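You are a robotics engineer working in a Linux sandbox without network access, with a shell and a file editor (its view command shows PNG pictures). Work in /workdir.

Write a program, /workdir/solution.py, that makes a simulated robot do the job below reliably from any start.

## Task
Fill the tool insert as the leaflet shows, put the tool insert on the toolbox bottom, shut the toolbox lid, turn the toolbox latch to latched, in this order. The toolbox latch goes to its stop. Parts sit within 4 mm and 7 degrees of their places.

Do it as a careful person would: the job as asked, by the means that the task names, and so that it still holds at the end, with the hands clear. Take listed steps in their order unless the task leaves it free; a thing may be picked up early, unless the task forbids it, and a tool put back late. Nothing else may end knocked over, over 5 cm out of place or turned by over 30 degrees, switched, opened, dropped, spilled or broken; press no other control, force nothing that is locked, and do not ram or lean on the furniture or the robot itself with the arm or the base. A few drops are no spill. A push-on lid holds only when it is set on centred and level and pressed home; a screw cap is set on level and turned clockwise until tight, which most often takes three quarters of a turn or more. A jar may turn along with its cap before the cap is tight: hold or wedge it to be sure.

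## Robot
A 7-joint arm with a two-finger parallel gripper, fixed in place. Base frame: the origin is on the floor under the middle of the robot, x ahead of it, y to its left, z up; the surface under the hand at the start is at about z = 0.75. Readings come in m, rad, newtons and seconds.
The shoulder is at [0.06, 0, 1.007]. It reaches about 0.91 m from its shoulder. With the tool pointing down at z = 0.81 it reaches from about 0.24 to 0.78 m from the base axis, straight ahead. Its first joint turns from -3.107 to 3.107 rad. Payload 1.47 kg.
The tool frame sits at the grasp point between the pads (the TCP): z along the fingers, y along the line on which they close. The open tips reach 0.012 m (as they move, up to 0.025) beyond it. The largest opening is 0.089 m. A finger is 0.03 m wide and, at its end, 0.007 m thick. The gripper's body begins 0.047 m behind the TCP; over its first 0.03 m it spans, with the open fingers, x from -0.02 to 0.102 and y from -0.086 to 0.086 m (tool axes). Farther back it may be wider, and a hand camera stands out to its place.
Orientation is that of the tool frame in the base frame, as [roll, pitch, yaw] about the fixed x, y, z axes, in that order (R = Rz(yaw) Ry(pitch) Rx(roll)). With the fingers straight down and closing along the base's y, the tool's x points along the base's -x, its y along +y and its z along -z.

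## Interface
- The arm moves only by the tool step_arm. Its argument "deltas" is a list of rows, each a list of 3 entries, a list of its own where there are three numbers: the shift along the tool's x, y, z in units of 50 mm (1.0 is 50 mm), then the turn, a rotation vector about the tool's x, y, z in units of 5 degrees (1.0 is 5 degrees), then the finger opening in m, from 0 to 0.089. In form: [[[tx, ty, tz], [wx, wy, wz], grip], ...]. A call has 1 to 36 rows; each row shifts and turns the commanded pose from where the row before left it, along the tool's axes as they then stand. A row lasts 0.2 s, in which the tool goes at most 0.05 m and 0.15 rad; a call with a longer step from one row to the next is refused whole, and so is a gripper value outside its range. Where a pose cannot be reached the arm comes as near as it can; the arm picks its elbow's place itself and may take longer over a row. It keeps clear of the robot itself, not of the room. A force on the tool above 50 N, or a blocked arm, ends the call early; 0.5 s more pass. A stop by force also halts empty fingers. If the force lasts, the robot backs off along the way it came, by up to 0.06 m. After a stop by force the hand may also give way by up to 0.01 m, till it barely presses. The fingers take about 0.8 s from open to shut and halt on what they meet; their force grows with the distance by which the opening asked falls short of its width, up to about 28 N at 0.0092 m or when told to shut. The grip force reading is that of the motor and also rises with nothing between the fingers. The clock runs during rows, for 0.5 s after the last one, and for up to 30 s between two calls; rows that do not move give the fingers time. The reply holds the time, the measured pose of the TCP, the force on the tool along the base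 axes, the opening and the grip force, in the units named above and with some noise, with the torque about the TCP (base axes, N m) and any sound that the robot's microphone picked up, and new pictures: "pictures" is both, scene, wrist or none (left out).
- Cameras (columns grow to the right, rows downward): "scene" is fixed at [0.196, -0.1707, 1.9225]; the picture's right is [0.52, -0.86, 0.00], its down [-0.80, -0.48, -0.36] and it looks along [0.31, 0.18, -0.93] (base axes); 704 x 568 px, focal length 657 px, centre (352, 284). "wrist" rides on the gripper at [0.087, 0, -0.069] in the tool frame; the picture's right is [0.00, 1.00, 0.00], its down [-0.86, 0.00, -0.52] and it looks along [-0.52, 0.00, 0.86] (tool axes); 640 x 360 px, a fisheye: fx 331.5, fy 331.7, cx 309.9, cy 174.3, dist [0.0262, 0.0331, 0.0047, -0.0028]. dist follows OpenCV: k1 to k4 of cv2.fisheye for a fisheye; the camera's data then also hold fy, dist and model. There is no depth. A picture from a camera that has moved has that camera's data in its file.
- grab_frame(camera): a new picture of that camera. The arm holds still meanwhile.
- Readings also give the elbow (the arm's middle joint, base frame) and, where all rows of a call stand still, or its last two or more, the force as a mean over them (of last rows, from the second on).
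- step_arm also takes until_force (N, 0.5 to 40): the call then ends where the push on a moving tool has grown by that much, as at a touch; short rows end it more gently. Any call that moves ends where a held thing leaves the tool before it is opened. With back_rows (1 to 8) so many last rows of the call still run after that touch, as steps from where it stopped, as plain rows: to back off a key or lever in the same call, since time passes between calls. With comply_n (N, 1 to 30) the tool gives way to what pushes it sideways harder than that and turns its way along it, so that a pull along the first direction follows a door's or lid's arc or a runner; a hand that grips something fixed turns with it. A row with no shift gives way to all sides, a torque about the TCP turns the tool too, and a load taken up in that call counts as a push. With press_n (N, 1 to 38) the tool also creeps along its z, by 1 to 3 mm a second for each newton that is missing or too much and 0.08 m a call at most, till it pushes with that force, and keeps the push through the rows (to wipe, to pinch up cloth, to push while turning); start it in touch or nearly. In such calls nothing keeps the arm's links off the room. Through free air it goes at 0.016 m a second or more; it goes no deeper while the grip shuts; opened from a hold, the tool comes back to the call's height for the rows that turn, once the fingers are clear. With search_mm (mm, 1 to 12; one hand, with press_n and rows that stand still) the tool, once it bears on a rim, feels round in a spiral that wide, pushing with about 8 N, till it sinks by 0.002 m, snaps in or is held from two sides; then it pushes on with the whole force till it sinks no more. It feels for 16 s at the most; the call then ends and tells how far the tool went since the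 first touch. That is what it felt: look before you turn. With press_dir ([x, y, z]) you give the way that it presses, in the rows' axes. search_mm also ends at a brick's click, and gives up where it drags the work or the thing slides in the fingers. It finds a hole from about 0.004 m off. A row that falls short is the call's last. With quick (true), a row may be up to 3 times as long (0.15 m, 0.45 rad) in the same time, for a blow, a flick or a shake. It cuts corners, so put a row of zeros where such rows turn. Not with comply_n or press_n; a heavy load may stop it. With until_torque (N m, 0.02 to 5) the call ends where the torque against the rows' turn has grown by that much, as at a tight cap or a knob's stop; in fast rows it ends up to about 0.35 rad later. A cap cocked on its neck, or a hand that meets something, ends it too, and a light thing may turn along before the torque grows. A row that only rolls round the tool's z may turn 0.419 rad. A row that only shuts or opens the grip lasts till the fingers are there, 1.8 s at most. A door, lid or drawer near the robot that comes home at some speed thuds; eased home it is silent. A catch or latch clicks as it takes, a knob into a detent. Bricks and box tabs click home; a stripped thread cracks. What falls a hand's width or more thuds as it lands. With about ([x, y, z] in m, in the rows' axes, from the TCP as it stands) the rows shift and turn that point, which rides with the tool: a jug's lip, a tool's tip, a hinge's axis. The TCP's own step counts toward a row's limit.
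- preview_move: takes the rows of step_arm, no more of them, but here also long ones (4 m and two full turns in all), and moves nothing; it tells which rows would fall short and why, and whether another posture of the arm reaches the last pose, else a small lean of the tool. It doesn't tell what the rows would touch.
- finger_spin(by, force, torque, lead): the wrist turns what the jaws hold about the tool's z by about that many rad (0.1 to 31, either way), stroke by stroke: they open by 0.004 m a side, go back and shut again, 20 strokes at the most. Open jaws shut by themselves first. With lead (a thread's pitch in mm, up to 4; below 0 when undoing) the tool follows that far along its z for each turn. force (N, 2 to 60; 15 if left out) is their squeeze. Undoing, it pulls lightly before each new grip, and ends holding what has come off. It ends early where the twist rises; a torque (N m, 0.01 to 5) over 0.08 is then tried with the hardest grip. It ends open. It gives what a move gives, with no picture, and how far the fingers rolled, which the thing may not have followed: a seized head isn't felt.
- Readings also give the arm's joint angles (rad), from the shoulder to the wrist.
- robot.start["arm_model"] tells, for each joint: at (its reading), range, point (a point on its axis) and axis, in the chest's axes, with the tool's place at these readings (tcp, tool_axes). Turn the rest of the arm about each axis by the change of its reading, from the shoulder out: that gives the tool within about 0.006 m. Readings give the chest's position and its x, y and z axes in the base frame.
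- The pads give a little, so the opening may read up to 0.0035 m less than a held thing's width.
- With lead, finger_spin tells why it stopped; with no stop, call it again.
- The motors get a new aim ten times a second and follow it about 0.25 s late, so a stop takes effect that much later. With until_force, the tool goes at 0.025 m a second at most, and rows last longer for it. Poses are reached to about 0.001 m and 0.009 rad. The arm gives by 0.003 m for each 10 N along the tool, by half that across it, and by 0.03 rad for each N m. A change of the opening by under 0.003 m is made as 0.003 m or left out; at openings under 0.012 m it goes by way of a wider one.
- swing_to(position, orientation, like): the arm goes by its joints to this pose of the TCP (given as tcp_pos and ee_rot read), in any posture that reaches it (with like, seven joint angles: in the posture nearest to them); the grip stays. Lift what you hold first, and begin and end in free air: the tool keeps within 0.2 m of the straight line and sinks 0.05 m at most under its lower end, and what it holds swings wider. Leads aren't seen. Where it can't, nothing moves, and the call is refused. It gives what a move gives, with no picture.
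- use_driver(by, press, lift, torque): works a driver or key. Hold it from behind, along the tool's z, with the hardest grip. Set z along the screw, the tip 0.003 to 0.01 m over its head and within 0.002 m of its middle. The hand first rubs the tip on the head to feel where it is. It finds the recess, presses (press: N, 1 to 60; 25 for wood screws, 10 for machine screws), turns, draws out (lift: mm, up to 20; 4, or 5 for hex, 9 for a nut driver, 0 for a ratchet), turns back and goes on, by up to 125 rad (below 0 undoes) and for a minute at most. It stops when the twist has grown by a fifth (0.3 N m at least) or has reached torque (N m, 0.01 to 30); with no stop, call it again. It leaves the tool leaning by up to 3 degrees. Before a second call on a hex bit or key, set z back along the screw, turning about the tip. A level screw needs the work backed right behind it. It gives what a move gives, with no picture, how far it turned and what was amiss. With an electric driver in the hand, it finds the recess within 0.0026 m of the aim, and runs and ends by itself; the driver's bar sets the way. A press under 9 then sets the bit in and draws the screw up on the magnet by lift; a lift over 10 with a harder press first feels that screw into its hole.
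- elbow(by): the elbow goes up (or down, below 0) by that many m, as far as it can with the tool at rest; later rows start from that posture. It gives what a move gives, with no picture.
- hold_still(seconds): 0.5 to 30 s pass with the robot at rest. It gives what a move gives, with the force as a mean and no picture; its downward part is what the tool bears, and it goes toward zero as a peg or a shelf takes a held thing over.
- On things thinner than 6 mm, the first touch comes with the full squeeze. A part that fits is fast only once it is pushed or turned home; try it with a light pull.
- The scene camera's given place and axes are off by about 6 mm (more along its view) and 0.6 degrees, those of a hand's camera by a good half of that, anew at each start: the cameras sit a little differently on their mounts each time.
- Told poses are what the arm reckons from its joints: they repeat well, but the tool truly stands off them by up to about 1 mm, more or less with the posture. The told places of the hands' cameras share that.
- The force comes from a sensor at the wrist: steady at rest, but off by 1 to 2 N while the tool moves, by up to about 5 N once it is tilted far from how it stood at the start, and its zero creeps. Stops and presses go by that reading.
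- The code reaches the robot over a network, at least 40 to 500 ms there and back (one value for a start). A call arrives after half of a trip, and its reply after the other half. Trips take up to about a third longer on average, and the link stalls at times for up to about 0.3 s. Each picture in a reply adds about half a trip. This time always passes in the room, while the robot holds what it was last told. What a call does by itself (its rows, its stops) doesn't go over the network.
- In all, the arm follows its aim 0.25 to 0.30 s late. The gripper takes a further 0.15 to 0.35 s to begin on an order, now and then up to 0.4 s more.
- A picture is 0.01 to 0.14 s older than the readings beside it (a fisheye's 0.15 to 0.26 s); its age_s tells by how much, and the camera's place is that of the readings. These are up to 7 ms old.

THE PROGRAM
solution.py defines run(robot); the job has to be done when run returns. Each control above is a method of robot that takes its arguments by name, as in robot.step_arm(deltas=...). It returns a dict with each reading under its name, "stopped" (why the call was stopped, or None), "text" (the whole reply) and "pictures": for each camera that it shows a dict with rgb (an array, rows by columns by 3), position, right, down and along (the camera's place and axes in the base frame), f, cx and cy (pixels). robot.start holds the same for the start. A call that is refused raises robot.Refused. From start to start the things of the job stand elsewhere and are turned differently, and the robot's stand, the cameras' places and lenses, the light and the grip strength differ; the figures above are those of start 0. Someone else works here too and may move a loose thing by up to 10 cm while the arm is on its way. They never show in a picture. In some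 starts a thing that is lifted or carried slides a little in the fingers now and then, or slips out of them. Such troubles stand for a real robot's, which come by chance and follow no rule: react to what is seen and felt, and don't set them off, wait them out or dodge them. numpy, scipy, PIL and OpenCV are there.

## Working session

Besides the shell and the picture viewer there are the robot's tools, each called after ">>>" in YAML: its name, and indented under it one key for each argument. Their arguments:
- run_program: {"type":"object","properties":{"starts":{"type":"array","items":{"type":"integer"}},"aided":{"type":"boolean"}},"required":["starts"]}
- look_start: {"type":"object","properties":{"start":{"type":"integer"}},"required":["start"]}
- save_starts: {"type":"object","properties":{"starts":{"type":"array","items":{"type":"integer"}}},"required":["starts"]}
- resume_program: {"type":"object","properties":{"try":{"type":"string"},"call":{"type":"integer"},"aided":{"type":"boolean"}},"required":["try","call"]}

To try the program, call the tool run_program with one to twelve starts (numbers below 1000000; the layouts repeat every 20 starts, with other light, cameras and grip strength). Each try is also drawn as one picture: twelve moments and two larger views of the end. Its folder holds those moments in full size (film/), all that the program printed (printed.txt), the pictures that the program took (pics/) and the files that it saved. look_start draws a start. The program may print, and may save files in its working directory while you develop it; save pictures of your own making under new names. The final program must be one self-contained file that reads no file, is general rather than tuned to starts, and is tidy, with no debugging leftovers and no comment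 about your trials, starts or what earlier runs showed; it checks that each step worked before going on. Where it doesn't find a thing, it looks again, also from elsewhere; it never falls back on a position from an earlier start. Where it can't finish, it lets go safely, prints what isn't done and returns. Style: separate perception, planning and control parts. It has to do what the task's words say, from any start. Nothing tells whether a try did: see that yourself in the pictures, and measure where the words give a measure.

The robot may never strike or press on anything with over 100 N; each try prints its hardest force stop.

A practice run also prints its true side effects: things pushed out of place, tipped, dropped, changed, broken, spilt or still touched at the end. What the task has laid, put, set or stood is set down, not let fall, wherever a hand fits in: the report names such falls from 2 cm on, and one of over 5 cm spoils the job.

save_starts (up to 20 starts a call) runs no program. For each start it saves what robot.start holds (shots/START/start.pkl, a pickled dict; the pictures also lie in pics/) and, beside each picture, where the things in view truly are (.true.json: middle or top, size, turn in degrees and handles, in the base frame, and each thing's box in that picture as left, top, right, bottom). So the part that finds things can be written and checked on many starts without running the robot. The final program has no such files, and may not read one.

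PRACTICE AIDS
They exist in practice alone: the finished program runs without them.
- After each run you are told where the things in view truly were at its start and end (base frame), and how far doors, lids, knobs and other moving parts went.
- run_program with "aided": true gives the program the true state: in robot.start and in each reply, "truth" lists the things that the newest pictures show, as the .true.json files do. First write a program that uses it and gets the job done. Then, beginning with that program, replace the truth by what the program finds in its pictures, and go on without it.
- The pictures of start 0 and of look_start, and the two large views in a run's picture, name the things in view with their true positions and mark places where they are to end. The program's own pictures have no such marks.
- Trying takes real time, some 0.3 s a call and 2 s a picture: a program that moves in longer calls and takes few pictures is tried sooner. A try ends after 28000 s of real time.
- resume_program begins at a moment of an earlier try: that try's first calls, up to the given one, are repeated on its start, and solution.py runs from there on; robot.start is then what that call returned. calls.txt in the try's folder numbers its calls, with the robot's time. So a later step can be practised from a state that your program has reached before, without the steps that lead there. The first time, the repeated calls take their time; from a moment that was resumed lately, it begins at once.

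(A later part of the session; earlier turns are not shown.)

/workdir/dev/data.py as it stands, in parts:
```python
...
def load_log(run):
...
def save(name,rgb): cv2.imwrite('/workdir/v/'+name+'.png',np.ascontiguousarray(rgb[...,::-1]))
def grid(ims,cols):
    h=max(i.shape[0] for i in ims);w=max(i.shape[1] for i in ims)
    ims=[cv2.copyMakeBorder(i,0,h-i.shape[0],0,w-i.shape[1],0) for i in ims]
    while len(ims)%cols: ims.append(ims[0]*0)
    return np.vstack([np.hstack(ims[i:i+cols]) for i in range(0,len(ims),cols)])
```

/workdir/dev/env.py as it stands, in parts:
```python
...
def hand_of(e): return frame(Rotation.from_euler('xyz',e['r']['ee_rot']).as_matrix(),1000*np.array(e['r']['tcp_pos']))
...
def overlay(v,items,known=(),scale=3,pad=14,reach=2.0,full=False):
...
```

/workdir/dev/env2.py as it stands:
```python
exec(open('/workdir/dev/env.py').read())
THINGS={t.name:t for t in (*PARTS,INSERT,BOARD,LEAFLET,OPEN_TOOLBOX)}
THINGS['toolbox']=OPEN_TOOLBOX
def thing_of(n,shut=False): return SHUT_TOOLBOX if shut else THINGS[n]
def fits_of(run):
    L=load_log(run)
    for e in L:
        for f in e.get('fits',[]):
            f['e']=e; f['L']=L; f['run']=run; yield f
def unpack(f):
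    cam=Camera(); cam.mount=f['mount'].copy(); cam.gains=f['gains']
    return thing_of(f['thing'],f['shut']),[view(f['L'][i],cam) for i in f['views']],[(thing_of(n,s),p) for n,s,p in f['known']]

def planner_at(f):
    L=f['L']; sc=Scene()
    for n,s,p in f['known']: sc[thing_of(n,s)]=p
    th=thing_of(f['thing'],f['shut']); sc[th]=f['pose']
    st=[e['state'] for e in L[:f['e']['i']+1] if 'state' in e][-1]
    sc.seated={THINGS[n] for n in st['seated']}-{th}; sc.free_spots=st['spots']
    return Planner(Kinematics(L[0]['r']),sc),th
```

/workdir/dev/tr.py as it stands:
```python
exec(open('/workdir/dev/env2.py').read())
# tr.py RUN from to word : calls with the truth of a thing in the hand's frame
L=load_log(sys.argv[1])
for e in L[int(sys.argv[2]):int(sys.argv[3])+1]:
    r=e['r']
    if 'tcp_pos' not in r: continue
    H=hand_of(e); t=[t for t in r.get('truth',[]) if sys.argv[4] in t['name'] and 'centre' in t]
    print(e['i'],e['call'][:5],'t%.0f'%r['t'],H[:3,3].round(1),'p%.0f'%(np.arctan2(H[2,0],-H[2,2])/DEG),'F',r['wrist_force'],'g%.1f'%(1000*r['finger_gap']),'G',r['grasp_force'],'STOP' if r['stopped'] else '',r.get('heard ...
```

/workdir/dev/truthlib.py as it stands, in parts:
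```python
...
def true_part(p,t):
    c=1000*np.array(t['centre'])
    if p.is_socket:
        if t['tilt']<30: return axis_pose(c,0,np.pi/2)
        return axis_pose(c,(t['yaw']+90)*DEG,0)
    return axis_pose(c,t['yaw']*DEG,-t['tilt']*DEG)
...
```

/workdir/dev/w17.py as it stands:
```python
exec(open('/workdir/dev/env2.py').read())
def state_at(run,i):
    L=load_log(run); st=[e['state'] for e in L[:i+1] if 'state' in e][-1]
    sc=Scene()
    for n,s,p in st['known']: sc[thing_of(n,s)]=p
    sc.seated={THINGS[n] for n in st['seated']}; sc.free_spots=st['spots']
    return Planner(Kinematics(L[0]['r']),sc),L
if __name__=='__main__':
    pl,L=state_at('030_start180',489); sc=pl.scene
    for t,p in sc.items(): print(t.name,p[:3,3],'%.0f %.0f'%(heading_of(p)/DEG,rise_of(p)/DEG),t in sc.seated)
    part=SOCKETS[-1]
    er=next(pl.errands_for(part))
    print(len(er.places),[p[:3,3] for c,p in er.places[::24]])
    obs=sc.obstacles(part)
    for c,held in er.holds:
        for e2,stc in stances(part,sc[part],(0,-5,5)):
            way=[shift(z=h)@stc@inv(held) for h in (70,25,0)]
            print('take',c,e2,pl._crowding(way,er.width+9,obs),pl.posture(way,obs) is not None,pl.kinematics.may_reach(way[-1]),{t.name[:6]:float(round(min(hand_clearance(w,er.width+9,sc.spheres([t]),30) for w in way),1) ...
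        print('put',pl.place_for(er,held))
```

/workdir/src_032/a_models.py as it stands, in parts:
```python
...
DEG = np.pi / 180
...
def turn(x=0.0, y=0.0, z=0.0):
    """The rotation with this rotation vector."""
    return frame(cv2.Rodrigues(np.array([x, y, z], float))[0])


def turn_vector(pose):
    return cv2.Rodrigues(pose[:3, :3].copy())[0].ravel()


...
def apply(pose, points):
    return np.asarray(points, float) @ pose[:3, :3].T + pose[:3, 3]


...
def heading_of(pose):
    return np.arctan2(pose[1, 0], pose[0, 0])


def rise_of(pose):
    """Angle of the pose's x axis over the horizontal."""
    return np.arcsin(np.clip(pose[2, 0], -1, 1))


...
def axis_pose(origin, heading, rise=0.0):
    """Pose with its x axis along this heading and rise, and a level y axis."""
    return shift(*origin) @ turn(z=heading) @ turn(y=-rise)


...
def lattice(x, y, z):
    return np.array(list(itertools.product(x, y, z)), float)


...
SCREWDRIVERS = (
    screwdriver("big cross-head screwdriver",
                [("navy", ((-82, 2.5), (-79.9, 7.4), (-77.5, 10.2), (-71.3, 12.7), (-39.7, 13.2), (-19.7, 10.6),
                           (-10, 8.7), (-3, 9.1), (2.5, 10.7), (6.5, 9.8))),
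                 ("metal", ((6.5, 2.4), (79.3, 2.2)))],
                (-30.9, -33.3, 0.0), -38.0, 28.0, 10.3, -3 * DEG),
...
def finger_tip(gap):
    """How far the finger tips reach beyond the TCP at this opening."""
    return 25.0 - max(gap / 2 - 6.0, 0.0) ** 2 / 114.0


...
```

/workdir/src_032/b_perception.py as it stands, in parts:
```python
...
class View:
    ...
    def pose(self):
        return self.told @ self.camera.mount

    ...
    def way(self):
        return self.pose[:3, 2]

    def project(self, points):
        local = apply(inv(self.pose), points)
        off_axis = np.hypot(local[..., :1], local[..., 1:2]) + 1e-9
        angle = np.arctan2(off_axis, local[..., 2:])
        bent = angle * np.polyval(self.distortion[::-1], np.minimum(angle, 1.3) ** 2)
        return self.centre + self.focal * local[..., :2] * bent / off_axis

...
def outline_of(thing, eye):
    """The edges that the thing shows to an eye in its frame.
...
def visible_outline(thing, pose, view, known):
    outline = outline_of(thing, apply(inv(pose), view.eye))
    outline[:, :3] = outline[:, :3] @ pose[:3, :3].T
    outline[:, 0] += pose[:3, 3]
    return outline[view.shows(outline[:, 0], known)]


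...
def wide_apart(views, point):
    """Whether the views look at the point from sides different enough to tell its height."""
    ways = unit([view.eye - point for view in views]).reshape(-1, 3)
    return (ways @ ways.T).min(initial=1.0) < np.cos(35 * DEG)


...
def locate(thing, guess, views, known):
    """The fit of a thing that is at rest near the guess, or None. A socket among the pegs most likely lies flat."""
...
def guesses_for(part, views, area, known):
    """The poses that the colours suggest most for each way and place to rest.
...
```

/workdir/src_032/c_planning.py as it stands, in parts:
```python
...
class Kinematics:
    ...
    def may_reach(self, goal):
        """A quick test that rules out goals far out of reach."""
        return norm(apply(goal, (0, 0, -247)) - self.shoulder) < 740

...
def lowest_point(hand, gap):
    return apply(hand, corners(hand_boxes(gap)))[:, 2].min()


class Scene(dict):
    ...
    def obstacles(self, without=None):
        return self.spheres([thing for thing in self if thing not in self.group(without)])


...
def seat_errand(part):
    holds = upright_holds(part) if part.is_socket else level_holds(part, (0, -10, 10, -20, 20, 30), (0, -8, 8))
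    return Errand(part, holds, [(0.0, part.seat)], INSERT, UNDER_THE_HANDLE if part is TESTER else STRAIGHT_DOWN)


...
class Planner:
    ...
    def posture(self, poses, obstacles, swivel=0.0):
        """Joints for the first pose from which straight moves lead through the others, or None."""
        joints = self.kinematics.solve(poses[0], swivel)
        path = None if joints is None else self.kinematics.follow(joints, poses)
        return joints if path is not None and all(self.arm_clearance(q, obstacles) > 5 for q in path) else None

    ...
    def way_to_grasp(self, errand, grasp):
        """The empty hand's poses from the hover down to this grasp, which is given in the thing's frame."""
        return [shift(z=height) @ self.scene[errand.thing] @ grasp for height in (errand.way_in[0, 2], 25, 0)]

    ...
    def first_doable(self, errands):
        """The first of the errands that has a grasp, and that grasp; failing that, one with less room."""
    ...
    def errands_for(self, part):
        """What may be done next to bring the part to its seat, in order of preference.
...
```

```bash
cd /workdir; export OMP_NUM_THREADS=1 OPENBLAS_NUM_THREADS=1; python dev/tr.py 033_start207 86 137 "slim cross" 2>&1 | cut -c1-170 | grep -v "^9[5-8]\|^10[89]\|^11[01]\|^12[3-6]"; awk '/@95 /,/@112 /' runs/033_start207/p.txt | cut -c1-130 | head -40
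```

```text
86 swing t236 [ 658.5 -479.7  850.8] p10 F [-0.6, 0.3, -0.1] g20.3 G 0.0   (array([ 674., -452.,  755.]), array([-47.5,  10.9,  88.4]), 3)
87 step_ t237 [ 658.4 -479.6  850.4] p10 F [-0.6, 0.5, 0.0] g20.3 G 0.0   (array([ 674., -452.,  755.]), array([-47.4,  10.6,  88. ]), 3)
88 step_ t240 [ 657.8 -479.1  805.7] p10 F [-0.6, 0.3, -0.1] g20.3 G 0.0   (array([ 674., -452.,  755.]), array([-39.3,   1.9,  44.9]), 3)
89 step_ t242 [ 658.1 -479.4  806. ] p10 F [-0.6, 0.3, 0.1] g20.3 G 0.1   (array([ 674., -452.,  755.]), array([-39.5,   2.5,  45.1]), 3)
90 step_ t246 [ 658.9 -479.3  781.6] p10 F [-0.5, 0.3, 0.0] g20.3 G 0.2   (array([ 674., -452.,  755.]), array([-34.9,  -1.1,  21.4]), 3)
91 step_ t248 [ 658.9 -479.1  782.4] p10 F [-0.7, -0.1, 2.0] g7.6 G 27.3   (array([ 674., -452.,  756.]), array([-34.7,  -1.1,  21.2]), 10)
92 step_ t249 [ 658.9 -479.   782.4] p10 F [-0.7, -0.1, 2.5] g7.2 G 28.1   (array([ 674., -452.,  756.]), array([-34.6,  -1.2,  21.3]), 10)
93 step_ t250 [ 659.1 -478.7  794.9] p10 F [-0.6, 0.4, -0.1] g0.0 G 22.4 STOP  (array([ 675., -452.,  755.]), array([-36.9,   0.2,  34.6]), 3)
94 step_ t252 [ 659.1 -478.7  795.2] p10 F [-0.5, 0.3, -0.1] g8.0 G 0.1   (array([ 675., -452.,  755.]), array([-37.1,   0.4,  34.8]), 3)
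99 step_ t265 [ 604.5 -428.1  815.7] p57 F [-0.4, 0.2, -1.1] g8.0 G 0.0   (array([ 675., -452.,  755.]), array([-10.2,  -0.6,  95.5]), 3)
100 step_ t268 [ 604.5 -428.1  815.7] p57 F [-0.5, 0.3, -1.2] g20.7 G 0.1   (array([ 675., -452.,  755.]), array([-10.2,  -0.6,  95.5]), 3)
101 swing t272 [ 660.2 -480.   849.8] p-10 F [-0.6, 0.2, -0.2] g20.7 G 0.0   (array([ 675., -452.,  755.]), array([ 47.4, -11.1,  87.3]), 3)
102 step_ t273 [ 660.4 -479.7  850.4] p-10 F [-0.4, 0.4, -0.2] g20.7 G 0.0   (array([ 675., -452.,  755.]), array([ 47.2, -11.5,  87.9]), 3)
103 step_ t276 [ 660.6 -479.4  805.5] p-10 F [-0.5, 0.6, -0.1] g20.7 G 0.1   (array([ 675., -452.,  755.]), array([39. , -3.7, 44.4]), 3)
104 step_ t277 [ 660.7 -479.5  806. ] p-10 F [-0.6, 0.3, -0.2] g20.7 G 0.0   (array([ 675., -452.,  755.]), array([39.1, -4. , 44.9]), 3)
105 step_ t281 [ 661.5 -479.9  782. ] p-10 F [-0.5, 0.4, -0.2] g20.7 G 0.1   (array([ 675., -452.,  755.]), array([35.1, -0.6, 21.4]), 3)
106 step_ t283 [ 662.2 -480.2  784.3] p-10 F [-0.4, 0.2, 2.4] g5.1 G 26.1   (array([ 678., -453.,  756.]), array([35.4,  1.5, 23.1]), 10)
107 step_ t285 [ 661.6 -480.2  781.4] p-10 F [-0.7, 0.4, -0.3] g12.7 G 0.0   (array([ 678., -452.,  755.]), array([36.2,  2.1, 21.1]), 3)
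112 step_ t302 [ 606.4 -427.2  815.7] p57 F [-0.4, 0.4, -1.1] g12.7 G 0.1   (array([ 678., -452.,  755.]), array([-9.5,  0.4, 96.6]), 3)
113 step_ t305 [ 606.4 -427.1  815.8] p57 F [-0.5, 0.5, -1.3] g20.7 G 0.0   (array([ 678., -452.,  755.]), array([-9.5,  0.5, 96.7]), 3)
114 swing t310 [ 661.8 -478.9  852.4] p30 F [-1.7, 0.8, 0.1] g20.7 G 0.1   (array([ 678., -452.,  755.]), array([-75.3,  11.5,  68.3]), 3)
115 step_ t311 [ 661.6 -479.   852.3] p30 F [-1.6, 0.7, 0.0] g20.7 G 0.0   (array([ 678., -452.,  755.]), array([-75.4,  11.3,  68.2]), 3)
116 step_ t314 [ 662.7 -478.1  807.1] p30 F [-1.7, 0.6, 0.2] g20.7 G 0.1   (array([ 678., -452.,  755.]), array([-52. ,   4. ,  30.2]), 3)
117 step_ t316 [ 662.7 -478.1  807.3] p30 F [-1.5, 0.6, 0.1] g20.7 G 0.1   (array([ 678., -452.,  755.]), array([-52. ,   4.1,  30.4]), 3)
118 step_ t320 [ 661.6 -478.5  783.7] p30 F [-1.7, 0.7, -0.2] g20.7 G 0.0   (array([ 678., -452.,  755.]), array([-41.1,  -1. ,  10.1]), 3)
119 step_ t322 [ 661.6 -478.6  784.7] p30 F [-1.8, 0.4, 2.1] g7.6 G 28.0   (array([ 678., -452.,  756.]), array([-41.2,  -0.9,  10. ]), 9)
120 step_ t323 [ 661.7 -478.5  784.7] p30 F [-1.8, 0.3, 2.4] g7.6 G 28.0   (array([ 678., -452.,  756.]), array([-41.1,  -0.9,  10.1]), 9)
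121 step_ t324 [ 661.9 -478.4  800.6] p30 F [-1.6, 0.5, -0.2] g0.0 G 22.6 STOP  (array([ 679., -452.,  755.]), array([-49.7,   1.2,  24.5]), 3)
122 step_ t326 [ 661.8 -478.3  800.5] p30 F [-1.7, 0.6, -0.3] g8.0 G 0.1   (array([ 679., -452.,  755.]), array([-49.5,   1.1,  24.5]), 3)
127 step_ t339 [ 610.3 -424.7  815.9] p57 F [-0.5, 0.6, -1.5] g8.0 G 0.2   (array([ 679., -452.,  755.]), array([-11.3,   1.3,  95.1]), 3)
128 step_ t342 [ 609.8 -424.9  815.8] p57 F [-0.5, 0.5, -1.4] g20.7 G 0.0   (array([ 679., -452.,  755.]), array([-10.7,   0.9,  95.4]), 3)
129 swing t347 [ 663.  -478.9  852.6] p30 F [-1.7, 0.7, -0.4] g20.7 G 0.0   (array([ 679., -452.,  755.]), array([-75. ,  11.2,  68.9]), 3)
130 step_ t348 [ 663.  -478.8  852.7] p30 F [-1.7, 0.6, -0.4] g20.7 G 0.1   (array([ 679., -452.,  755.]), array([-75. ,  11.2,  69. ]), 3)
131 step_ t352 [ 664.2 -478.6  807.5] p30 F [-1.6, 0.6, -0.2] g20.7 G 0.1   (array([ 679., -452.,  755.]), array([-52.2,   4.2,  30.6]), 3)
132 step_ t353 [ 664.1 -478.5  807.4] p30 F [-1.6, 0.6, -0.2] g20.7 G 0.0   (array([ 679., -452.,  755.]), array([-52.1,   4.1,  30.6]), 3)
133 step_ t357 [ 664.9 -479.5  781.8] p30 F [-1.6, 0.6, -0.4] g20.7 G 0.1   (array([ 679., -452.,  755.]), array([-40.1,   0.6,   8.2]), 3)
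134 step_ t359 [ 664.9 -479.7  781.9] p30 F [-1.5, 0.7, 0.0] g11.2 G 27.9   (array([ 680., -452.,  755.]), array([-40.7,   0. ,   8.1]), 4)
135 step_ t360 [ 664.8 -479.7  781.9] p30 F [-1.6, 0.7, -0.2] g11.2 G 27.5   (array([ 680., -452.,  755.]), array([-40.7,  -0. ,   8.1]), 4)
136 step_ t364 [ 665.  -480.   852.6] p30 F [-1.5, 0.7, -0.6] g11.2 G 28.2   (array([ 680., -452.,  826.]), array([-40.7,   0.2,   7.7]), 4)
137 swing t365 [634.5 -25.5 864.1] p27 F [-1.4, 0.4, -0.2] g11.2 G 28.0   (array([637.,   7., 838.]), array([-40.9,  -0.1,   8.4]), 13)
== seat slim cross-head screwdriver @95 
== find slim cross-head screwdriver @95 
   #96 swing 0  t 257.4 [678.5, -413.4, 840.8] F [-1.9, 0.5, 0.0] g 8.0 0.1 q [-0.45, 1.05, -0.0, 0.9, -0.58, 1.1, 1.52]   
   #97 step_ 3  t 258.6 [679.2, -413.4, 841.2] F [-1.6, 0.54, 0.31] g 8.0 0.1 q [-0.45, 1.05, -0.0, 0.9, -0.58, 1.1, 1.52] PIC  
   #98 swing 0  t 264.0 [604.3, -428.1, 815.6] F [-0.5, 0.4, -1.1] g 8.0 0.1 q [-0.63, 0.68, -0.06, 1.74, 2.22, 0.4, -2.42]   
   #99 step_ 3  t 265.2 [604.5, -428.1, 815.7] F [-0.44, 0.35, -1.12] g 8.0 0.0 q [-0.63, 0.68, -0.06, 1.74, 2.22, 0.4, -2.42] PIC
  fit fit_nea slim cross ok [89 82] c0.96 s0.6 [ 0.7 -1.   0.   0.  -0.   0.3]
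== take slim cross-head screwdriver  @99 
   #100 step_ 4  t 268.1 [604.5, -428.1, 815.7] F [-0.47, 0.33, -1.12] g 20.7 0.1 q [-0.63, 0.68, -0.06, 1.74, 2.22, 0.4, -2.42]  
   #101 swing 0  t 271.5 [660.2, -480.0, 849.8] F [-0.6, 0.2, -0.2] g 20.7 0.0 q [-0.62, 1.15, -0.08, 0.65, -0.04, 1.12, -1.87]   
   #102 step_ 3  t 272.8 [660.4, -479.7, 850.4] F [-0.53, 0.27, -0.13] g 20.7 0.0 q [-0.61, 1.15, -0.08, 0.65, -0.04, 1.11, -1.87]
  fit keep_up slim cross ok [95] c0.65 s0.0 [ 1.  -0.1  0.  -0.  -0.  -0.1]
   #103 step_ 12 {'until_force': 5} t 276.0 [660.6, -479.4, 805.5] F [-0.5, 0.6, -0.1] g 20.7 0.1 q [-0.61, 1.19, -0.08, 0.72, -0.
   #104 step_ 3  t 277.2 [660.7, -479.5, 806.0] F [-0.59, 0.42, -0.17] g 20.7 0.0 q [-0.61, 1.19, -0.08, 0.72, -0.04, 1.02, -1.86]
  fit keep_up slim cross ok [88] c0.35 s0.0 [-0.2 -0.2 -0.  -0.  -0.   0.2]
   #105 step_ 17 {'until_force': 5} t 281.4 [661.5, -479.9, 782.0] F [-0.5, 0.4, -0.2] g 20.7 0.1 q [-0.61, 1.23, -0.08, 0.7, -0.0
   #106 step_ 4  t 283.2 [662.2, -480.2, 784.3] F [-0.49, 0.33, 1.53] g 5.1 26.1 q [-0.62, 1.23, -0.08, 0.7, -0.04, 0.99, -1.85]  
!! SETBACK the fingers didn't get hold of the slim cross-head screwdriver @106
== back_off  @106 
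   #107 step_ 4  t 285.1 [661.6, -480.2, 781.4] F [-0.54, 0.36, 0.42] g 12.7 0.0 q [-0.61, 1.23, -0.08, 0.72, -0.05, 0.97, -1.85] 
   #108 step_ 18 {'until_force': 10} t 289.4 [662.0, -479.4, 869.8] F [-0.4, 0.3, -0.3] g 12.7 0.1 q [-0.62, 1.17, -0.07, 0.58, -0
== seat slim cross-head screwdriver @108 
== find slim cross-head screwdriver @108 
   #109 swing 0  t 294.0 [680.8, -412.0, 841.5] F [-1.5, 0.6, 0.1] g 12.7 0.2 q [-0.44, 1.06, -0.02, 0.89, -0.56, 1.1, 1.52]   
   #110 step_ 3  t 295.3 [680.8, -411.9, 841.5] F [-1.56, 0.58, 0.05] g 12.7 0.1 q [-0.44, 1.06, -0.02, 0.89, -0.56, 1.1, 1.52] PI
   #111 swing 0  t 300.7 [606.2, -427.6, 816.4] F [-0.6, 0.0, -1.2] g 12.7 0.1 q [-0.63, 0.68, -0.07, 1.74, 2.21, 0.4, -2.41]   
   #112 step_ 3  t 301.9 [606.4, -427.2, 815.7] F [-0.45, 0.45, -1.2] g 12.7 0.1 q [-0.63, 0.68, -0.07, 1.73, 2.21, 0.4, -2.41] PI
  fit fit_nea slim cross ok [86 79] c0.95 s0.6 [-0.1 -2.3  0.   0.  -0.  -2. ]
== take slim cross-head screwdriver  @112 
```

```bash
cd /workdir; export OMP_NUM_THREADS=1 OPENBLAS_NUM_THREADS=1; python dev/tr.py 033_start202 270 290 "purple" 2>&1 | cut -c1-170; awk '/@275 /,/@327/' runs/033_start202/p.txt | cut -c1-130 | head -24;  awk '/seat purple socket @380 /,/take red/' runs/033_start202/p.txt | cut -c1-130 | head -24; cat dev/see.py
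```

```text
270 step_ t708 [404.1 245.9 783.7] p-0 F [-0.1, -0.6, -0.3] g16.8 G 27.9   (array([404., 240., 763.]), array([ 5.9, -0. , 20.7]), 0)
271 step_ t710 [404.1 245.9 783.7] p-0 F [-0.1, -0.7, -0.3] g16.8 G 28.0   (array([404., 240., 763.]), array([ 5.9, -0. , 20.7]), 0)
272 step_ t713 [404.4 246.  854. ] p-0 F [0.7, -0.9, -0.4] g16.8 G 27.8   (array([404., 240., 832.]), array([ 6.1,  0.3, 22. ]), 0)
273 swing t714 [404.6 245.9 910.7] p-0 F [0.0, -1.1, -0.3] g16.8 G 28.0   (array([405., 240., 889.]), array([ 5.9, -0.5, 21.7]), 0)
274 swing t716 [519.8 153.7 911.2] p-0 F [0.7, -1.2, -0.5] g0.0 G 22.7 STOP thud (array([510., 135., 762.]), array([  7.4,  19.4, 149.2]), 92)
275 step_ t718 [519.5 154.2 911.1] p-0 F [0.8, -0.6, -0.4] g7.9 G 0.2   (array([510., 135., 762.]), array([  8.4,  19.5, 149.1]), 92)
276 swing t722 [522.5 143.3 838.6] p5 F [0.4, -0.6, -0.4] g7.9 G 0.0   (array([510., 135., 762.]), array([-15.2, -12.1,  75.6]), 92)
277 step_ t723 [522.6 143.3 838.8] p5 F [0.4, -0.7, -0.4] g7.9 G 0.0   (array([510., 135., 762.]), array([-15.2, -12.4,  75.8]), 92)
278 swing t724 [521.3 143.5 869.4] p5 F [0.3, -0.4, -0.6] g7.9 G 0.1   (array([510., 135., 762.]), array([-17.9, -11.1, 106.3]), 92)
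279 swing t728 [519.6 153.8 869.7] p5 F [0.2, -1.3, 0.0] g7.9 G 0.1   (array([510., 135., 762.]), array([ -0.2,  19.2, 108.1]), 92)
280 swing t729 [519.3 154.2 838.6] p5 F [0.5, -0.9, -0.4] g7.9 G 0.1   (array([510., 135., 762.]), array([ 2.8, 19.2, 77.1]), 92)
281 step_ t730 [519.1 154.3 838.6] p5 F [0.4, -0.6, -0.2] g7.9 G 0.0   (array([510., 135., 762.]), array([ 3. , 19.1, 77.1]), 92)
282 swing t738 [538.9 154.3 961.3] p15 F [0.3, -1.0, -0.8] g7.9 G 0.0   (array([510., 135., 762.]), array([-83.9,   9.5, 183.8]), 92)
283 step_ t740 [538.9 154.6 961.4] p15 F [0.6, -0.9, -0.3] g7.9 G 0.1   (array([510., 135., 762.]), array([-84. ,  10.1, 183.9]), 92)
284 swing t743 [456.4 185.3 949.3] p15 F [0.5, -0.7, -0.9] g7.9 G 0.0   (array([510., 135., 762.]), array([-22.8,  68.2, 187.9]), 92)
285 step_ t744 [456.6 184.4 949. ] p15 F [0.6, -0.6, -0.5] g7.9 G 0.0   (array([510., 135., 762.]), array([-22.2,  67.7, 187.6]), 92)
286 swing t748 [497.7   1.  948.6] p15 F [0.7, -1.0, -0.3] g7.9 G 0.1   (array([510., 135., 762.]), array([ -35.8, -134.3,  183.3]), 92)
287 step_ t750 [497.6  -0.3 948.5] p15 F [0.5, -0.7, -0.3] g7.9 G 0.0   (array([510., 135., 762.]), array([ -35.7, -135.6,  183.3]), 92)
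288 swing t752 [623.5 262.9 946.3] p31 F [0.7, -1.3, -0.6] g7.9 G 0.0   (array([510., 135., 762.]), array([-228.9,   68.8,   78. ]), 92)
289 step_ t754 [623.5 262.6 946.3] p31 F [0.5, -0.8, -0.6] g7.9 G 0.1   (array([510., 135., 762.]), array([-229. ,   68.8,   77.2]), 92)
290 swing t756 [ 623.   262.1 1020. ] p31 F [0.0, -0.6, -1.2] g7.9 G 0.0   (array([510., 135., 762.]), array([-266.4,   68.8,  140.7]), 92)
== seat purple socket @275 
== find purple socket @275 
   #276 swing 0  t 721.9 [522.5, 143.3, 838.6] F [0.4, -0.6, -0.4] g 7.9 0.0 q [0.25, 0.21, 0.03, 2.19, 0.11, 0.72, -1.34]   
   #277 step_ 3  t 723.1 [522.6, 143.3, 838.8] F [0.4, -0.66, -0.4] g 7.9 0.0 q [0.25, 0.21, 0.03, 2.19, 0.11, 0.72, -1.34] PIC  
   #278 swing 0  t 724.2 [521.3, 143.5, 869.4] F [0.3, -0.4, -0.6] g 7.9 0.1 q [0.24, 0.15, 0.03, 2.16, 0.1, 0.8, -1.33]   
   #279 swing 0  t 728.0 [519.6, 153.8, 869.7] F [0.2, -1.3, 0.0] g 7.9 0.1 q [0.39, 0.16, -0.04, 2.15, -0.1, 0.81, 1.33]   
   #280 swing 0  t 729.0 [519.3, 154.2, 838.6] F [0.5, -0.9, -0.4] g 7.9 0.1 q [0.39, 0.21, -0.04, 2.18, -0.11, 0.72, 1.34]   
   #281 step_ 3  t 730.2 [519.1, 154.3, 838.6] F [0.32, -0.6, -0.16] g 7.9 0.0 q [0.39, 0.21, -0.04, 2.18, -0.11, 0.72, 1.34] PIC 
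  fit fit_nea purple soc FAIL [18 14] c0.34 s0.4 [-0.1  0.  -1.6  0.   0.   0. ]
  detect purple soc NONE 5.5s
   #282 swing 0  t 738.3 [538.9, 154.3, 961.3] F [0.3, -1.0, -0.8] g 7.9 0.0 q [0.3, -0.05, 0.01, 2.2, 0.0, 0.73, -0.0]   
   #283 step_ 3  t 739.5 [538.9, 154.6, 961.4] F [0.56, -0.94, -0.39] g 7.9 0.1 q [0.3, -0.05, 0.01, 2.2, 0.0, 0.73, -0.0] PIC  
  fit fit_nea purple soc FAIL [49] c0.65 s0.0 [-2.4 -3.6 -0.   0.   0.   0. ]
  detect purple soc NONE 2.0s
   #284 swing 0  t 743.0 [456.4, 185.3, 949.3] F [0.5, -0.7, -0.9] g 7.9 0.0 q [0.44, -0.26, -0.0, 2.45, 0.0, 0.69, -0.0]   
   #285 step_ 3  t 744.2 [456.6, 184.4, 949.0] F [0.56, -0.67, -0.54] g 7.9 0.0 q [0.44, -0.26, -0.0, 2.45, 0.0, 0.69, -0.0] PIC  
  fit fit_nea purple soc FAIL [26] c0.68 s0.0 [-0.2  1.  -0.   0.   0.   0. ]
  detect purple soc NONE 1.2s
   #286 swing 0  t 747.7 [497.7, 1.0, 948.6] F [0.7, -1.0, -0.3] g 7.9 0.1 q [0.0, -0.26, -0.0, 2.45, -0.0, 0.69, 0.0]   
   #287 step_ 3  t 749.7 [497.6, -0.3, 948.5] F [0.56, -0.91, -0.37] g 7.9 0.0 q [0.0, -0.26, -0.0, 2.45, -0.0, 0.69, 0.0] PIC  
  fit fit_nea purple soc FAIL [39] c0.75 s0.0 [-0.2 -1.1  0.   0.   0.   0. ]
  detect purple soc NONE 1.3s
   #288 swing 0  t 752.5 [623.5, 262.9, 946.3] F [0.7, -1.3, -0.6] g 7.9 0.0 q [0.42, 0.23, 0.02, 2.04, -0.01, 0.34, 0.01]   
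   #289 step_ 3  t 753.8 [623.5, 262.6, 946.3] F [0.48, -0.86, -0.58] g 7.9 0.1 q [0.42, 0.23, 0.02, 2.04, -0.01, 0.33, 0.01] PIC 
== seat purple socket @380 
== find purple socket @380 
   #381 swing 0  t 986.1 [517.1, 155.7, 876.7] F [0.1, -0.8, -0.6] g 7.9 0.1 q [0.27, 0.19, 0.04, 2.06, 0.08, 0.95, -2.32]   
   #382 step_ 3  t 987.4 [517.3, 155.2, 876.7] F [0.11, -0.78, -0.6] g 7.9 0.1 q [0.27, 0.19, 0.04, 2.06, 0.08, 0.95, -2.32] PIC  
   #383 swing 0  t 993.2 [529.2, 152.8, 838.4] F [0.4, -0.6, -0.7] g 7.9 0.1 q [0.36, 0.27, -0.02, 2.08, -0.1, 0.83, 2.03]   
   #384 step_ 3  t 994.4 [529.1, 153.0, 838.5] F [0.43, -0.55, -0.71] g 7.9 0.0 q [0.36, 0.27, -0.02, 2.08, -0.1, 0.83, 2.03] PIC 
  fit fit_nea purple soc FAIL [32 20] c0.67 s0.5 [-0.6 -0.4  2.6  0.   0.   0. ]
  detect purple soc [88 81] c0.79 s0.8 [508.4 136.  762. ] -64/0 6.2s
   #385 swing 0  t 1002.0 [501.1, 150.1, 828.4] F [0.4, -0.7, -0.3] g 7.9 0.0 q [0.38, 0.19, 0.01, 2.25, -0.27, 0.71, 1.72]   
   #386 step_ 3  t 1003.3 [501.6, 150.1, 828.7] F [0.48, -0.68, -0.33] g 7.9 0.2 q [0.38, 0.19, 0.01, 2.25, -0.27, 0.71, 1.72] PIC
   #387 swing 0  t 1007.7 [494.0, 167.2, 859.9] F [0.4, -0.7, -0.1] g 7.9 0.0 q [0.34, 0.13, 0.1, 2.22, -0.26, 0.81, -1.4]   
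   #388 step_ 3  t 1009.0 [494.0, 167.1, 859.8] F [0.39, -0.66, -0.16] g 7.9 0.1 q [0.34, 0.13, 0.1, 2.22, -0.26, 0.81, -1.4] PIC 
  fit fit_nea purple soc ok [76 68] c0.70 s0.2 [ 0.1 -0.   0.9  0.   3.  -0. ]
  fit fit_nea purple soc ok [81 68] c0.69 s1.2 [ 0.4  0.  -0.  -0.   0.  -0.2]
  hex purple 115/0 -0.46
  fit keep_up tool inser ok [81] c0.83 s0.0 [-0.7 -0.6 -0.   0.   0.   0.3]
== take red socket  @388 
exec(open('/workdir/dev/env2.py').read())
# see.py RUN from to who [thing] : crops of the fits
run,a,b,who=sys.argv[1],int(sys.argv[2]),int(sys.argv[3]),sys.argv[4]; ims=[]
for f in fits_of(run):
    if a<=f['e']['i']<=b and f['who'].startswith(tuple(who.split(','))) and (len(sys.argv)<6 or f['thing'].startswith(sys.argv[5])):
        th,V,K=unpack(f); pose=f['pose'] if f['ok'] else f['guess']
        t=[t for t in f['e']['r'].get('truth',[]) if t['name']==NAMES.get(th,th.name)]
        H=hand_of(f['e'])
        print(f['e']['i'],f['who'][:7],f['ok'],'est',apply(inv(H),pose[:3,3]).round(1),'rise %.0f'%(rise_of(pose)/DEG),*(('true',apply(inv(H),1000*np.array(t[0]['centre'])).round(1),'tilt',t[0]['tilt'],'yaw',t[0]['yaw']) if t and 'centre' in t[0] else ()),'gap %.1f'%(1000*f['e']['r']['finger_gap']))
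        for v in V:
            sc=3 if th.is_socket else 2
            im=overlay(v,[(th,pose)],K,scale=sc,full=True); u=(v.project(pose[:3,3])*sc).astype(int)
            im=cv2.getRectSubPix(im,(380,380),tuple(map(float,u))) if th.is_socket else im[:,430:810] if f["who"][:3]!="loc" and th is not INSERT else cv2.resize(im,None,fx=.5,fy=.5)
            cv2.putText(im,str(f['e']['i']),(3,20),0,.7,(255,255,0),2); ims.append(im)
save('a',grid(ims,min(len(ims),5 if ims[0].shape[1]<400 else 3)))
```

```bash
cd /workdir; export OMP_NUM_THREADS=1 OPENBLAS_NUM_THREADS=1; cat > /tmp/d.py <<'E'
exec(open('/workdir/dev/env2.py').read())
L=load_log('033_start202'); ims=[]
for e in L[275:385]:
    for f in e.get('detects',[]):
        if f['thing']!='purple socket' or len(f['views'])<2 and e['i']>283: continue
        f['L']=L; th,V,known=unpack(f)
        true=axis_pose((508.6,136,762),-64*DEG)
        print(e['i'],f['views'],'wide',wide_apart(V,true[:3,3]),'exposure',[round(len(visible_outline(th,true,v,known))/len(outline_of(th,apply(inv(true),v.eye))),2) for v in V])
        if len(V)<2: continue
        g=list(guesses_for(th,V,f['area'],known))
        for p in g:
            if norm(p[:3,3]-true[:3,3])<25:
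                fit=locate(th,p,V,known); print('   ',p[:3,3],'%d/%d'%(heading_of(p)/DEG,rise_of(p)/DEG),fit and (fit.pose[:3,3],np.round(fit.support,2),round(fit.colour,2)))
        fit=locate(th,true,V,known); print('   from truth',fit and (fit.pose[:3,3],np.round(fit.support,2),round(fit.colour,2)))
        for v in V:
            im=overlay(v,[(th,true)],known,scale=3,full=True); u=(v.project(true[:3,3])*3).astype(int); ims.append(cv2.getRectSubPix(im,(330,330),tuple(map(float,u))))
save('a',grid(ims,4))
E
python /tmp/d.py 2>&1 | cut -c1-200 | tail -40
cat > dev/w31.py <<'E'
# depth of the pads past the axis at each take of a lying part, and the gap that resulted
exec(open('/workdir/dev/env2.py').read())
import glob
for r in sorted(glob.glob('/workdir/runs/02[6-9]_*')+glob.glob('/workdir/runs/03*_*')):
    try: L=load_log(r[14:])
    except Exception as ex: continue
    for a,b in zip(L,L[1:]):
        if b['tag'].startswith('take') and 'finger_gap' in a['r'] and 'finger_gap' in b['r'] and a['r']['grasp_force']<5 and b['r']['grasp_force']>15 and 'insert' not in b['tag']:
            th=THINGS[b['tag'][5:].strip()]
            t=[t for t in a['r'].get('truth',[]) if t['name']==NAMES[th]]
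            if not t or th.is_socket: continue
            H=hand_of(a); P=true_part(th,t[0]); g=1000*b['r']['finger_gap']
            ax=apply(inv(H)@P,lattice(np.arange(-60,-15),[0],[0])); ax=ax[np.abs(ax[:,0])<14]
            roll=np.arcsin(H[2,1])/DEG
            if abs(roll)>2 or g<th.width-2.2: print(r[14:],b['i'],th.name[:10],'roll %.0f'%roll,'pitch %.0f'%(np.arctan2(H[2,0],-H[2,2])/DEG),'depth %.1f'%(finger_tip(th.width)-ax[:,2].min(initial=99)),'y %.1f'%ax[:,1].mean(),'low %.1f'%(lowest_point(H,1000*a['r']['finger_gap'])-750),'gap %.1f of %.0f'%(g,th.width),'tilt',t[0]['tilt'],'z',t[0]['centre'][2])
E
python dev/w31.py 2>&1 | cut -c1-200 | tail -40
```

```text
    [504.54 133.48 762.  ] -157/0 None
    [504.54 133.48 762.  ] 22/0 None
    [532.54 137.48 762.  ] -37/0 None
    [532.54 137.48 762.  ] 142/0 None
   from truth (array([508.21, 135.64, 762.  ]), array([0.74, 0.85]), np.float64(0.79))
283 [283] wide False exposure [0.98]
308 [304, 308] wide False exposure [1.0, 1.0]
   from truth (array([508.68, 136.08, 762.  ]), array([0.89, 0.8 ]), np.float64(0.85))
334 [330, 334] wide True exposure [0.9, 1.0]
    [513.67 142.97 766.  ] 0/90 None
    [513.67 142.97 766.  ] 116/-90 None
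    [525.67 144.97 766.  ] 0/90 None
    [525.67 144.97 766.  ] 116/-90 None
    [507.67 128.97 766.  ] 0/90 None
    [507.67 128.97 766.  ] 116/-90 None
    [515.67 140.97 762.  ] 22/0 None
    [515.67 140.97 762.  ] -157/0 None
    [501.67 136.97 762.  ] -150/0 None
    [501.67 136.97 762.  ] 29/0 None
   from truth (array([508.62, 136.02, 762.  ]), array([0.86, 0.82]), np.float64(0.99))
361 [357, 361] wide True exposure [0.76, 0.93]
    [512.23 137.59 766.  ] 0/90 None
    [512.23 137.59 766.  ] 116/-90 None
    [526.23 147.59 766.  ] 0/90 None
    [526.23 147.59 766.  ] 116/-90 None
    [504.23 133.59 762.  ] -157/0 None
    [504.23 133.59 762.  ] 22/0 None
    [532.23 137.59 762.  ] -37/0 None
    [532.23 137.59 762.  ] 142/0 None
   from truth (array([508.25, 135.57, 762.  ]), array([0.77, 0.85]), np.float64(0.78))
384 [382, 384] wide True exposure [1.0, 0.99]
    [512.23 139.59 766.  ] 0/90 None
    [512.23 139.59 766.  ] 116/-90 None
    [526.23 145.59 766.  ] 0/90 None
    [526.23 145.59 766.  ] 116/-90 None
    [516.23 137.59 762.  ] 0/0 (array([510.86, 140.67, 762.  ]), array([0.56, 0.58]), np.float64(0.82))
    [516.23 137.59 762.  ] 180/0 (array([511.17, 140.88, 762.  ]), array([0.52, 0.56]), np.float64(0.81))
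    [502.23 139.59 762.  ] 165/0 (array([507.24, 134.96, 762.  ]), array([0.55, 0.53]), np.float64(0.84))
    [502.23 139.59 762.  ] -15/0 (array([508.4 , 136.03, 762.  ]), array([0.88, 0.81]), np.float64(0.79))
   from truth (array([508.38, 136.03, 762.  ]), array([0.9 , 0.82]), np.float64(0.78))
028_start178 79 slim cross roll -5 pitch 0 depth 4.7 y 0.3 low 1.5 gap 12.1 of 12 tilt 3 z 0.755
028_start179 101 slim cross roll 10 pitch -12 depth 1.2 y -0.4 low 13.5 gap 19.2 of 12 tilt 6 z 0.762
028_start179 115 slim cross roll -10 pitch 12 depth -0.0 y 0.8 low 13.4 gap 18.7 of 12 tilt 6 z 0.761
028_start179 129 slim cross roll 5 pitch -12 depth -0.4 y -0.3 low 15.4 gap 18.7 of 12 tilt 6 z 0.761
028_start179 142 slim cross roll 5 pitch -7 depth 5.5 y -0.1 low 9.3 gap 12.0 of 12 tilt 6 z 0.761
030_start180 63 slim flat  roll 0 pitch 0 depth -73.9 y -4.1 low 92.2 gap 0.0 of 12 tilt 7 z 0.761
030_start181 89 slim cross roll 0 pitch 3 depth -74.0 y nan low 90.4 gap 0.0 of 12 tilt 120 z 0.764
030_start181 101 slim cross roll 5 pitch 2 depth -74.0 y nan low 21.7 gap 11.2 of 12 tilt 120 z 0.764
030_start182 63 slim flat  roll -0 pitch 0 depth -74.0 y nan low 92.8 gap 0.0 of 12 tilt 146 z 0.776
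030_start182 81 slim flat  roll -5 pitch -8 depth -74.0 y nan low 24.1 gap 10.9 of 12 tilt 146 z 0.776
030_start183 113 mains test roll -0 pitch -12 depth -51.7 y -9.3 low 89.0 gap 0.0 of 15 tilt 26 z 0.776
030_start184 110 slim cross roll 0 pitch 7 depth -37.7 y 1.0 low 93.1 gap 0.0 of 12 tilt 39 z 0.772
030_start185 47 big cross- roll -0 pitch -13 depth -74.6 y nan low 87.8 gap 0.0 of 28 tilt 87 z 0.772
030_start185 64 big cross- roll 0 pitch -6 depth -74.6 y nan low 24.3 gap 24.0 of 28 tilt 87 z 0.772
030_start187 108 slim cross roll -10 pitch 10 depth 1.8 y -0.2 low 1.3 gap 10.4 of 12 tilt 3 z 0.755
030_start187 138 mains test roll 0 pitch -12 depth -17.6 y -50.5 low 90.1 gap 0.0 of 15 tilt 96 z 0.768
030_start187 570 big cross- roll -5 pitch 16 depth 10.3 y -0.9 low 15.9 gap 27.2 of 28 tilt 4 z 0.774
030_start188 144 mains test roll 0 pitch 12 depth -62.3 y -9.9 low 90.7 gap 0.0 of 15 tilt 19 z 0.769
030_start190 43 big cross- roll -0 pitch 14 depth -74.6 y nan low 88.4 gap 0.0 of 28 tilt 3 z 0.76
030_start194 69 slim flat  roll -0 pitch -0 depth -74.0 y nan low 91.6 gap 0.0 of 12 tilt 122 z 0.77
030_start194 189 big cross- roll -10 pitch 17 depth 4.0 y -5.2 low 11.1 gap 26.9 of 28 tilt 0 z 0.77
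031_start180 41 big cross- roll 0 pitch -13 depth -74.6 y nan low 89.2 gap 0.0 of 28 tilt 120 z 0.76
031_start184 95 slim cross roll 0 pitch 7 depth -73.2 y -7.4 low 93.3 gap 0.0 of 12 tilt 10 z 0.763
031_start184 107 slim cross roll 5 pitch 17 depth 1.6 y 1.9 low 13.5 gap 11.2 of 12 tilt 10 z 0.763
031_start188 41 big cross- roll 0 pitch -12 depth -68.8 y 11.8 low 87.1 gap 0.0 of 28 tilt 0 z 0.77
031_start191 119 mains test roll 0 pitch -12 depth -55.7 y -1.9 low 89.6 gap 0.0 of 15 tilt 14 z 0.776
031_start191 132 mains test roll 5 pitch 6 depth 11.2 y 0.3 low 19.7 gap 14.0 of 15 tilt 14 z 0.776
031_start192 45 big cross- roll -0 pitch 13 depth -66.6 y 8.9 low 89.0 gap 0.0 of 28 tilt 7 z 0.77
031_start193 65 slim flat  roll 0 pitch 0 depth -74.0 y nan low 92.7 gap 0.0 of 12 tilt 121 z 0.762
031_start193 116 slim cross roll -5 pitch 10 depth 2.5 y 0.6 low 2.2 gap 11.2 of 12 tilt 3 z 0.755
031_start194 69 slim flat  roll -0 pitch -0 depth -74.0 y nan low 92.9 gap 0.0 of 12 tilt 61 z 0.762
031_start194 81 slim flat  roll -10 pitch 36 depth 43.5 y -6.3 low 8.9 gap 12.0 of 12 tilt 61 z 0.762
031_start195 43 big cross- roll -0 pitch -13 depth -74.6 y nan low 89.8 gap 0.0 of 28 tilt 120 z 0.764
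031_start195 56 big cross- roll 5 pitch -17 depth -74.6 y nan low 14.6 gap 27.2 of 28 tilt 120 z 0.764
031_start196 67 slim flat  roll 0 pitch -0 depth -74.0 y nan low 92.4 gap 0.0 of 12 tilt 0 z 0.755
031_start199 44 big cross- roll -0 pitch 13 depth -34.7 y 1.2 low 88.8 gap 0.0 of 28 tilt 53 z 0.761
033_start207 91 slim cross roll -10 pitch 10 depth 0.9 y -0.9 low 1.8 gap 7.6 of 12 tilt 3 z 0.755
033_start207 106 slim cross roll 10 pitch -10 depth 0.8 y -0.2 low 2.2 gap 5.1 of 12 tilt 3 z 0.755
033_start207 119 slim cross roll -10 pitch 30 depth 0.8 y -1.7 low 1.8 gap 7.6 of 12 tilt 3 z 0.755
033_start207 134 slim cross roll -10 pitch 30 depth 3.2 y 0.7 low -0.1 gap 11.2 of 12 tilt 3 z 0.755
```

View /workdir/v/a.png

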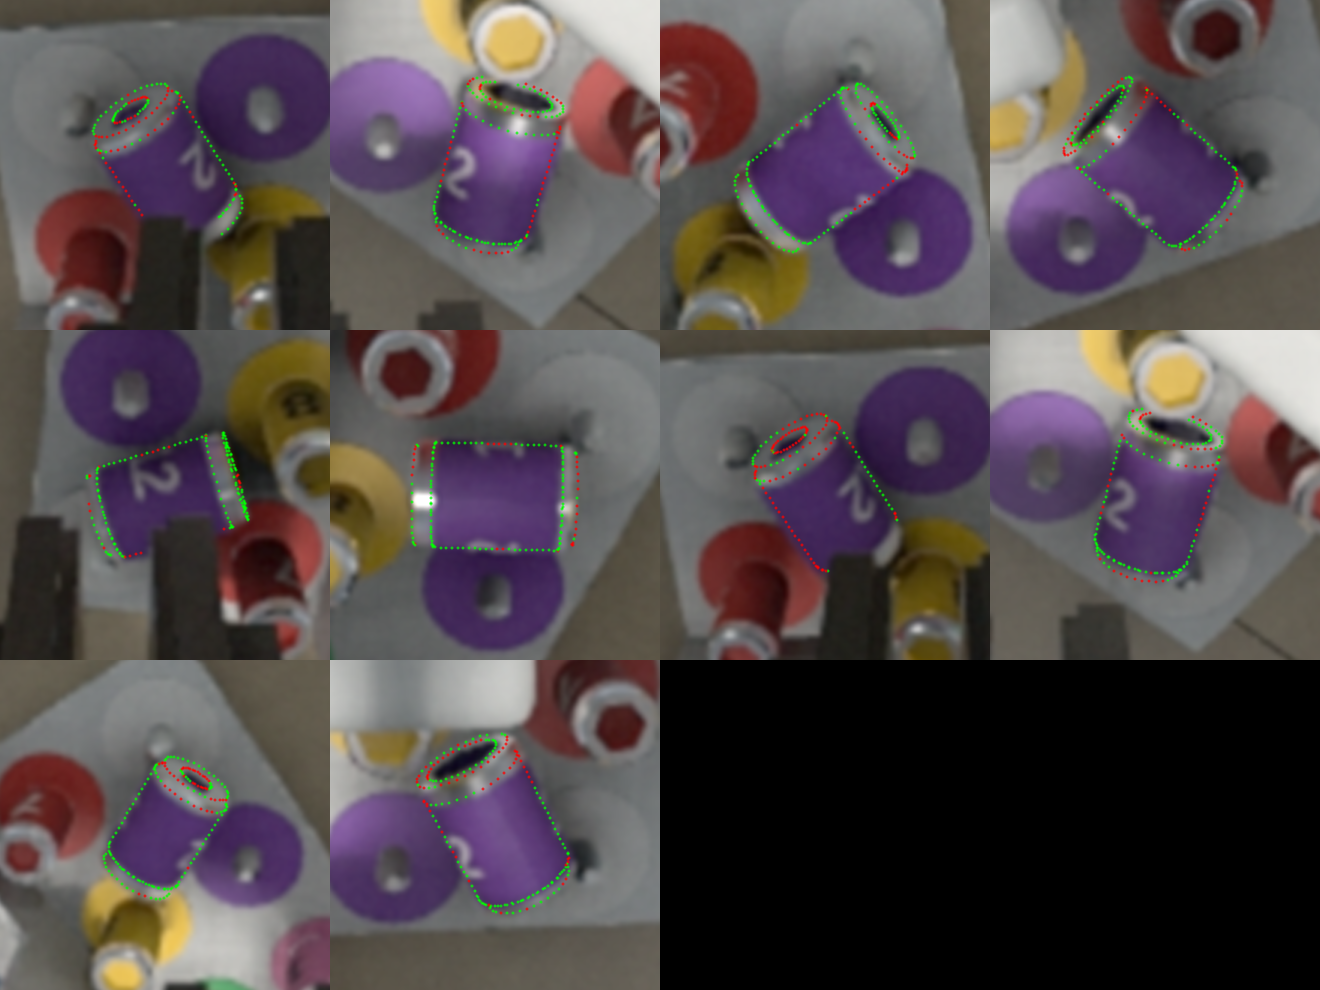

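```bash
cd /workdir; export OMP_NUM_THREADS=1 OPENBLAS_NUM_THREADS=1; cat > /tmp/d.py <<'E'
__name__='x'
exec(open('/workdir/dev/w17.py').read())
pl,L=state_at('033_start207',95); sc=pl.scene; part=SCREWDRIVERS[2]
F=[f for f in fits_of('033_start207') if f['who']=='keep_up_with' and f['e']['i'] in (89,104,117,132)]
for f in F:
    sc[part]=f['pose']; er,gr=pl.first_doable(pl.errands_for(part)); H=sc[part]@gr; A=hand_of(L[f['e']['i']+1])
    ax=apply(inv(gr),lattice(np.arange(-60,-15),[0],[0])); ax=ax[np.abs(ax[:,0])<14]
    print(f['pose'][:3,3],rise_of(f['pose'])/DEG,'planned',H[:3,3],'actual',A[:3,3],'depth %.1f'%(finger_tip(12)-ax[:,2].min()),'low %.1f'%(lowest_point(H,21)-750),turn_vector(inv(H)@A)/DEG)
e=seat_errand(part); obs=sc.obstacles(part)
for roll in (0,5,-5,10,-10,15,-15):
    n=0
    for c,held in e.holds:
        g=turn(x=roll*DEG)@inv(held); way=pl.way_to_grasp(e,g)
        n+=pl.kinematics.may_reach(way[-1]) and pl.posture(way,obs) is not None
    print(roll,n,len(e.holds))
E
python /tmp/d.py 2>&1 | cut -c1-200 | tail -20
sed -e "s/if abs(roll)>2 or g<th.width-2.2: print(.*/R.append((th.name[:10],r[14:],roll,finger_tip(th.width)-ax[:,2].min(initial=99),lowest_point(H,1000*a['r']['finger_gap'])-750,g))/" -e "s/^import glob/import glob; R=[]/" -e "s#+glob.glob('/workdir/runs/03\*_\*')##" dev/w31.py > /tmp/d2.py; cat >> /tmp/d2.py <<'E'
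for n in sorted({r[0] for r in R}):
    A=np.array([r[2:] for r in R if r[0]==n and r[4]<6]); print(n,len(A),'depth',np.percentile(A[:,1],[0,10,50,90,100]),'low',np.percentile(A[:,2],[0,10,50,90,100]),'gap',np.percentile(A[:,3],[0,10,50,100]))
print([(r[1],round(r[3],1),round(r[4],1),r[5]) for r in R if r[3]<3 and r[4]<6])
E
python /tmp/d2.py 2>&1 | cut -c1-400 | tail
```

```text
[ 673.01 -451.28  755.3 ] -2.9000000015230447 planned [ 658.81 -479.85  780.57] actual [ 658.9 -479.3  781.6] depth 2.5 low 0.8 [ 0.2   0.03 -0.28]
[ 674.92 -450.36  755.3 ] -2.899999993886674 planned [ 660.53 -478.7   782.41] actual [ 661.5 -479.9  782. ] depth 2.8 low 0.6 [-31.06  -0.21 177.18]
[ 677.32 -450.9   755.3 ] -2.899999992918638 planned [ 661.9  -478.7   782.41] actual [ 661.6 -478.5  783.7] depth 2.8 low 0.6 [0.18 0.03 0.07]
[ 678.83 -450.88  755.3 ] -2.8999999993221404 planned [ 662.47 -482.6   782.43] actual [ 664.9 -479.5  781.8] depth 2.4 low 1.2 [ 0.29  9.83 -0.12]
0 0 111
5 0 111
-5 0 111
10 0 111
-10 14 111
15 0 111
-15 54 111
big cross- 27 depth [7.18 7.47 7.87 8.84 9.23] low [3.99 4.4  5.43 5.67 5.94] gap [27.1 27.2 27.6 27.7]
mains test 32 depth [2.89 4.43 6.   6.67 6.81] low [0.56 0.77 1.37 2.9  3.68] gap [14.4 15.1 15.2 15.3]
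slim cross 39 depth [ 1.37  2.08  3.89  5.77 58.25] low [0.14 1.3  1.95 3.6  5.77] gap [ 0.   8.8 11.9 12.2]
slim flat  32 depth [2.36 2.76 3.78 4.63 5.16] low [-0.    0.53  1.23  2.05  2.54] gap [11.9 11.9 12.  12.2]
[('026_start122', np.float64(2.9), np.float64(2.7), 14.4), ('026_start126', np.float64(2.2), np.float64(2.7), 8.4), ('026_start126', np.float64(2.4), np.float64(2.5), 8.9), ('026_start126', np.float64(2.1), np.float64(2.7), 8.9), ('026_start126', np.float64(2.1), np.float64(2.8), 7.6), ('026_start126', np.float64(2.3), np.float64(2.3), 10.5), ('026_start129', np.float64(2.7), np.float64(1.6), 12.0
```

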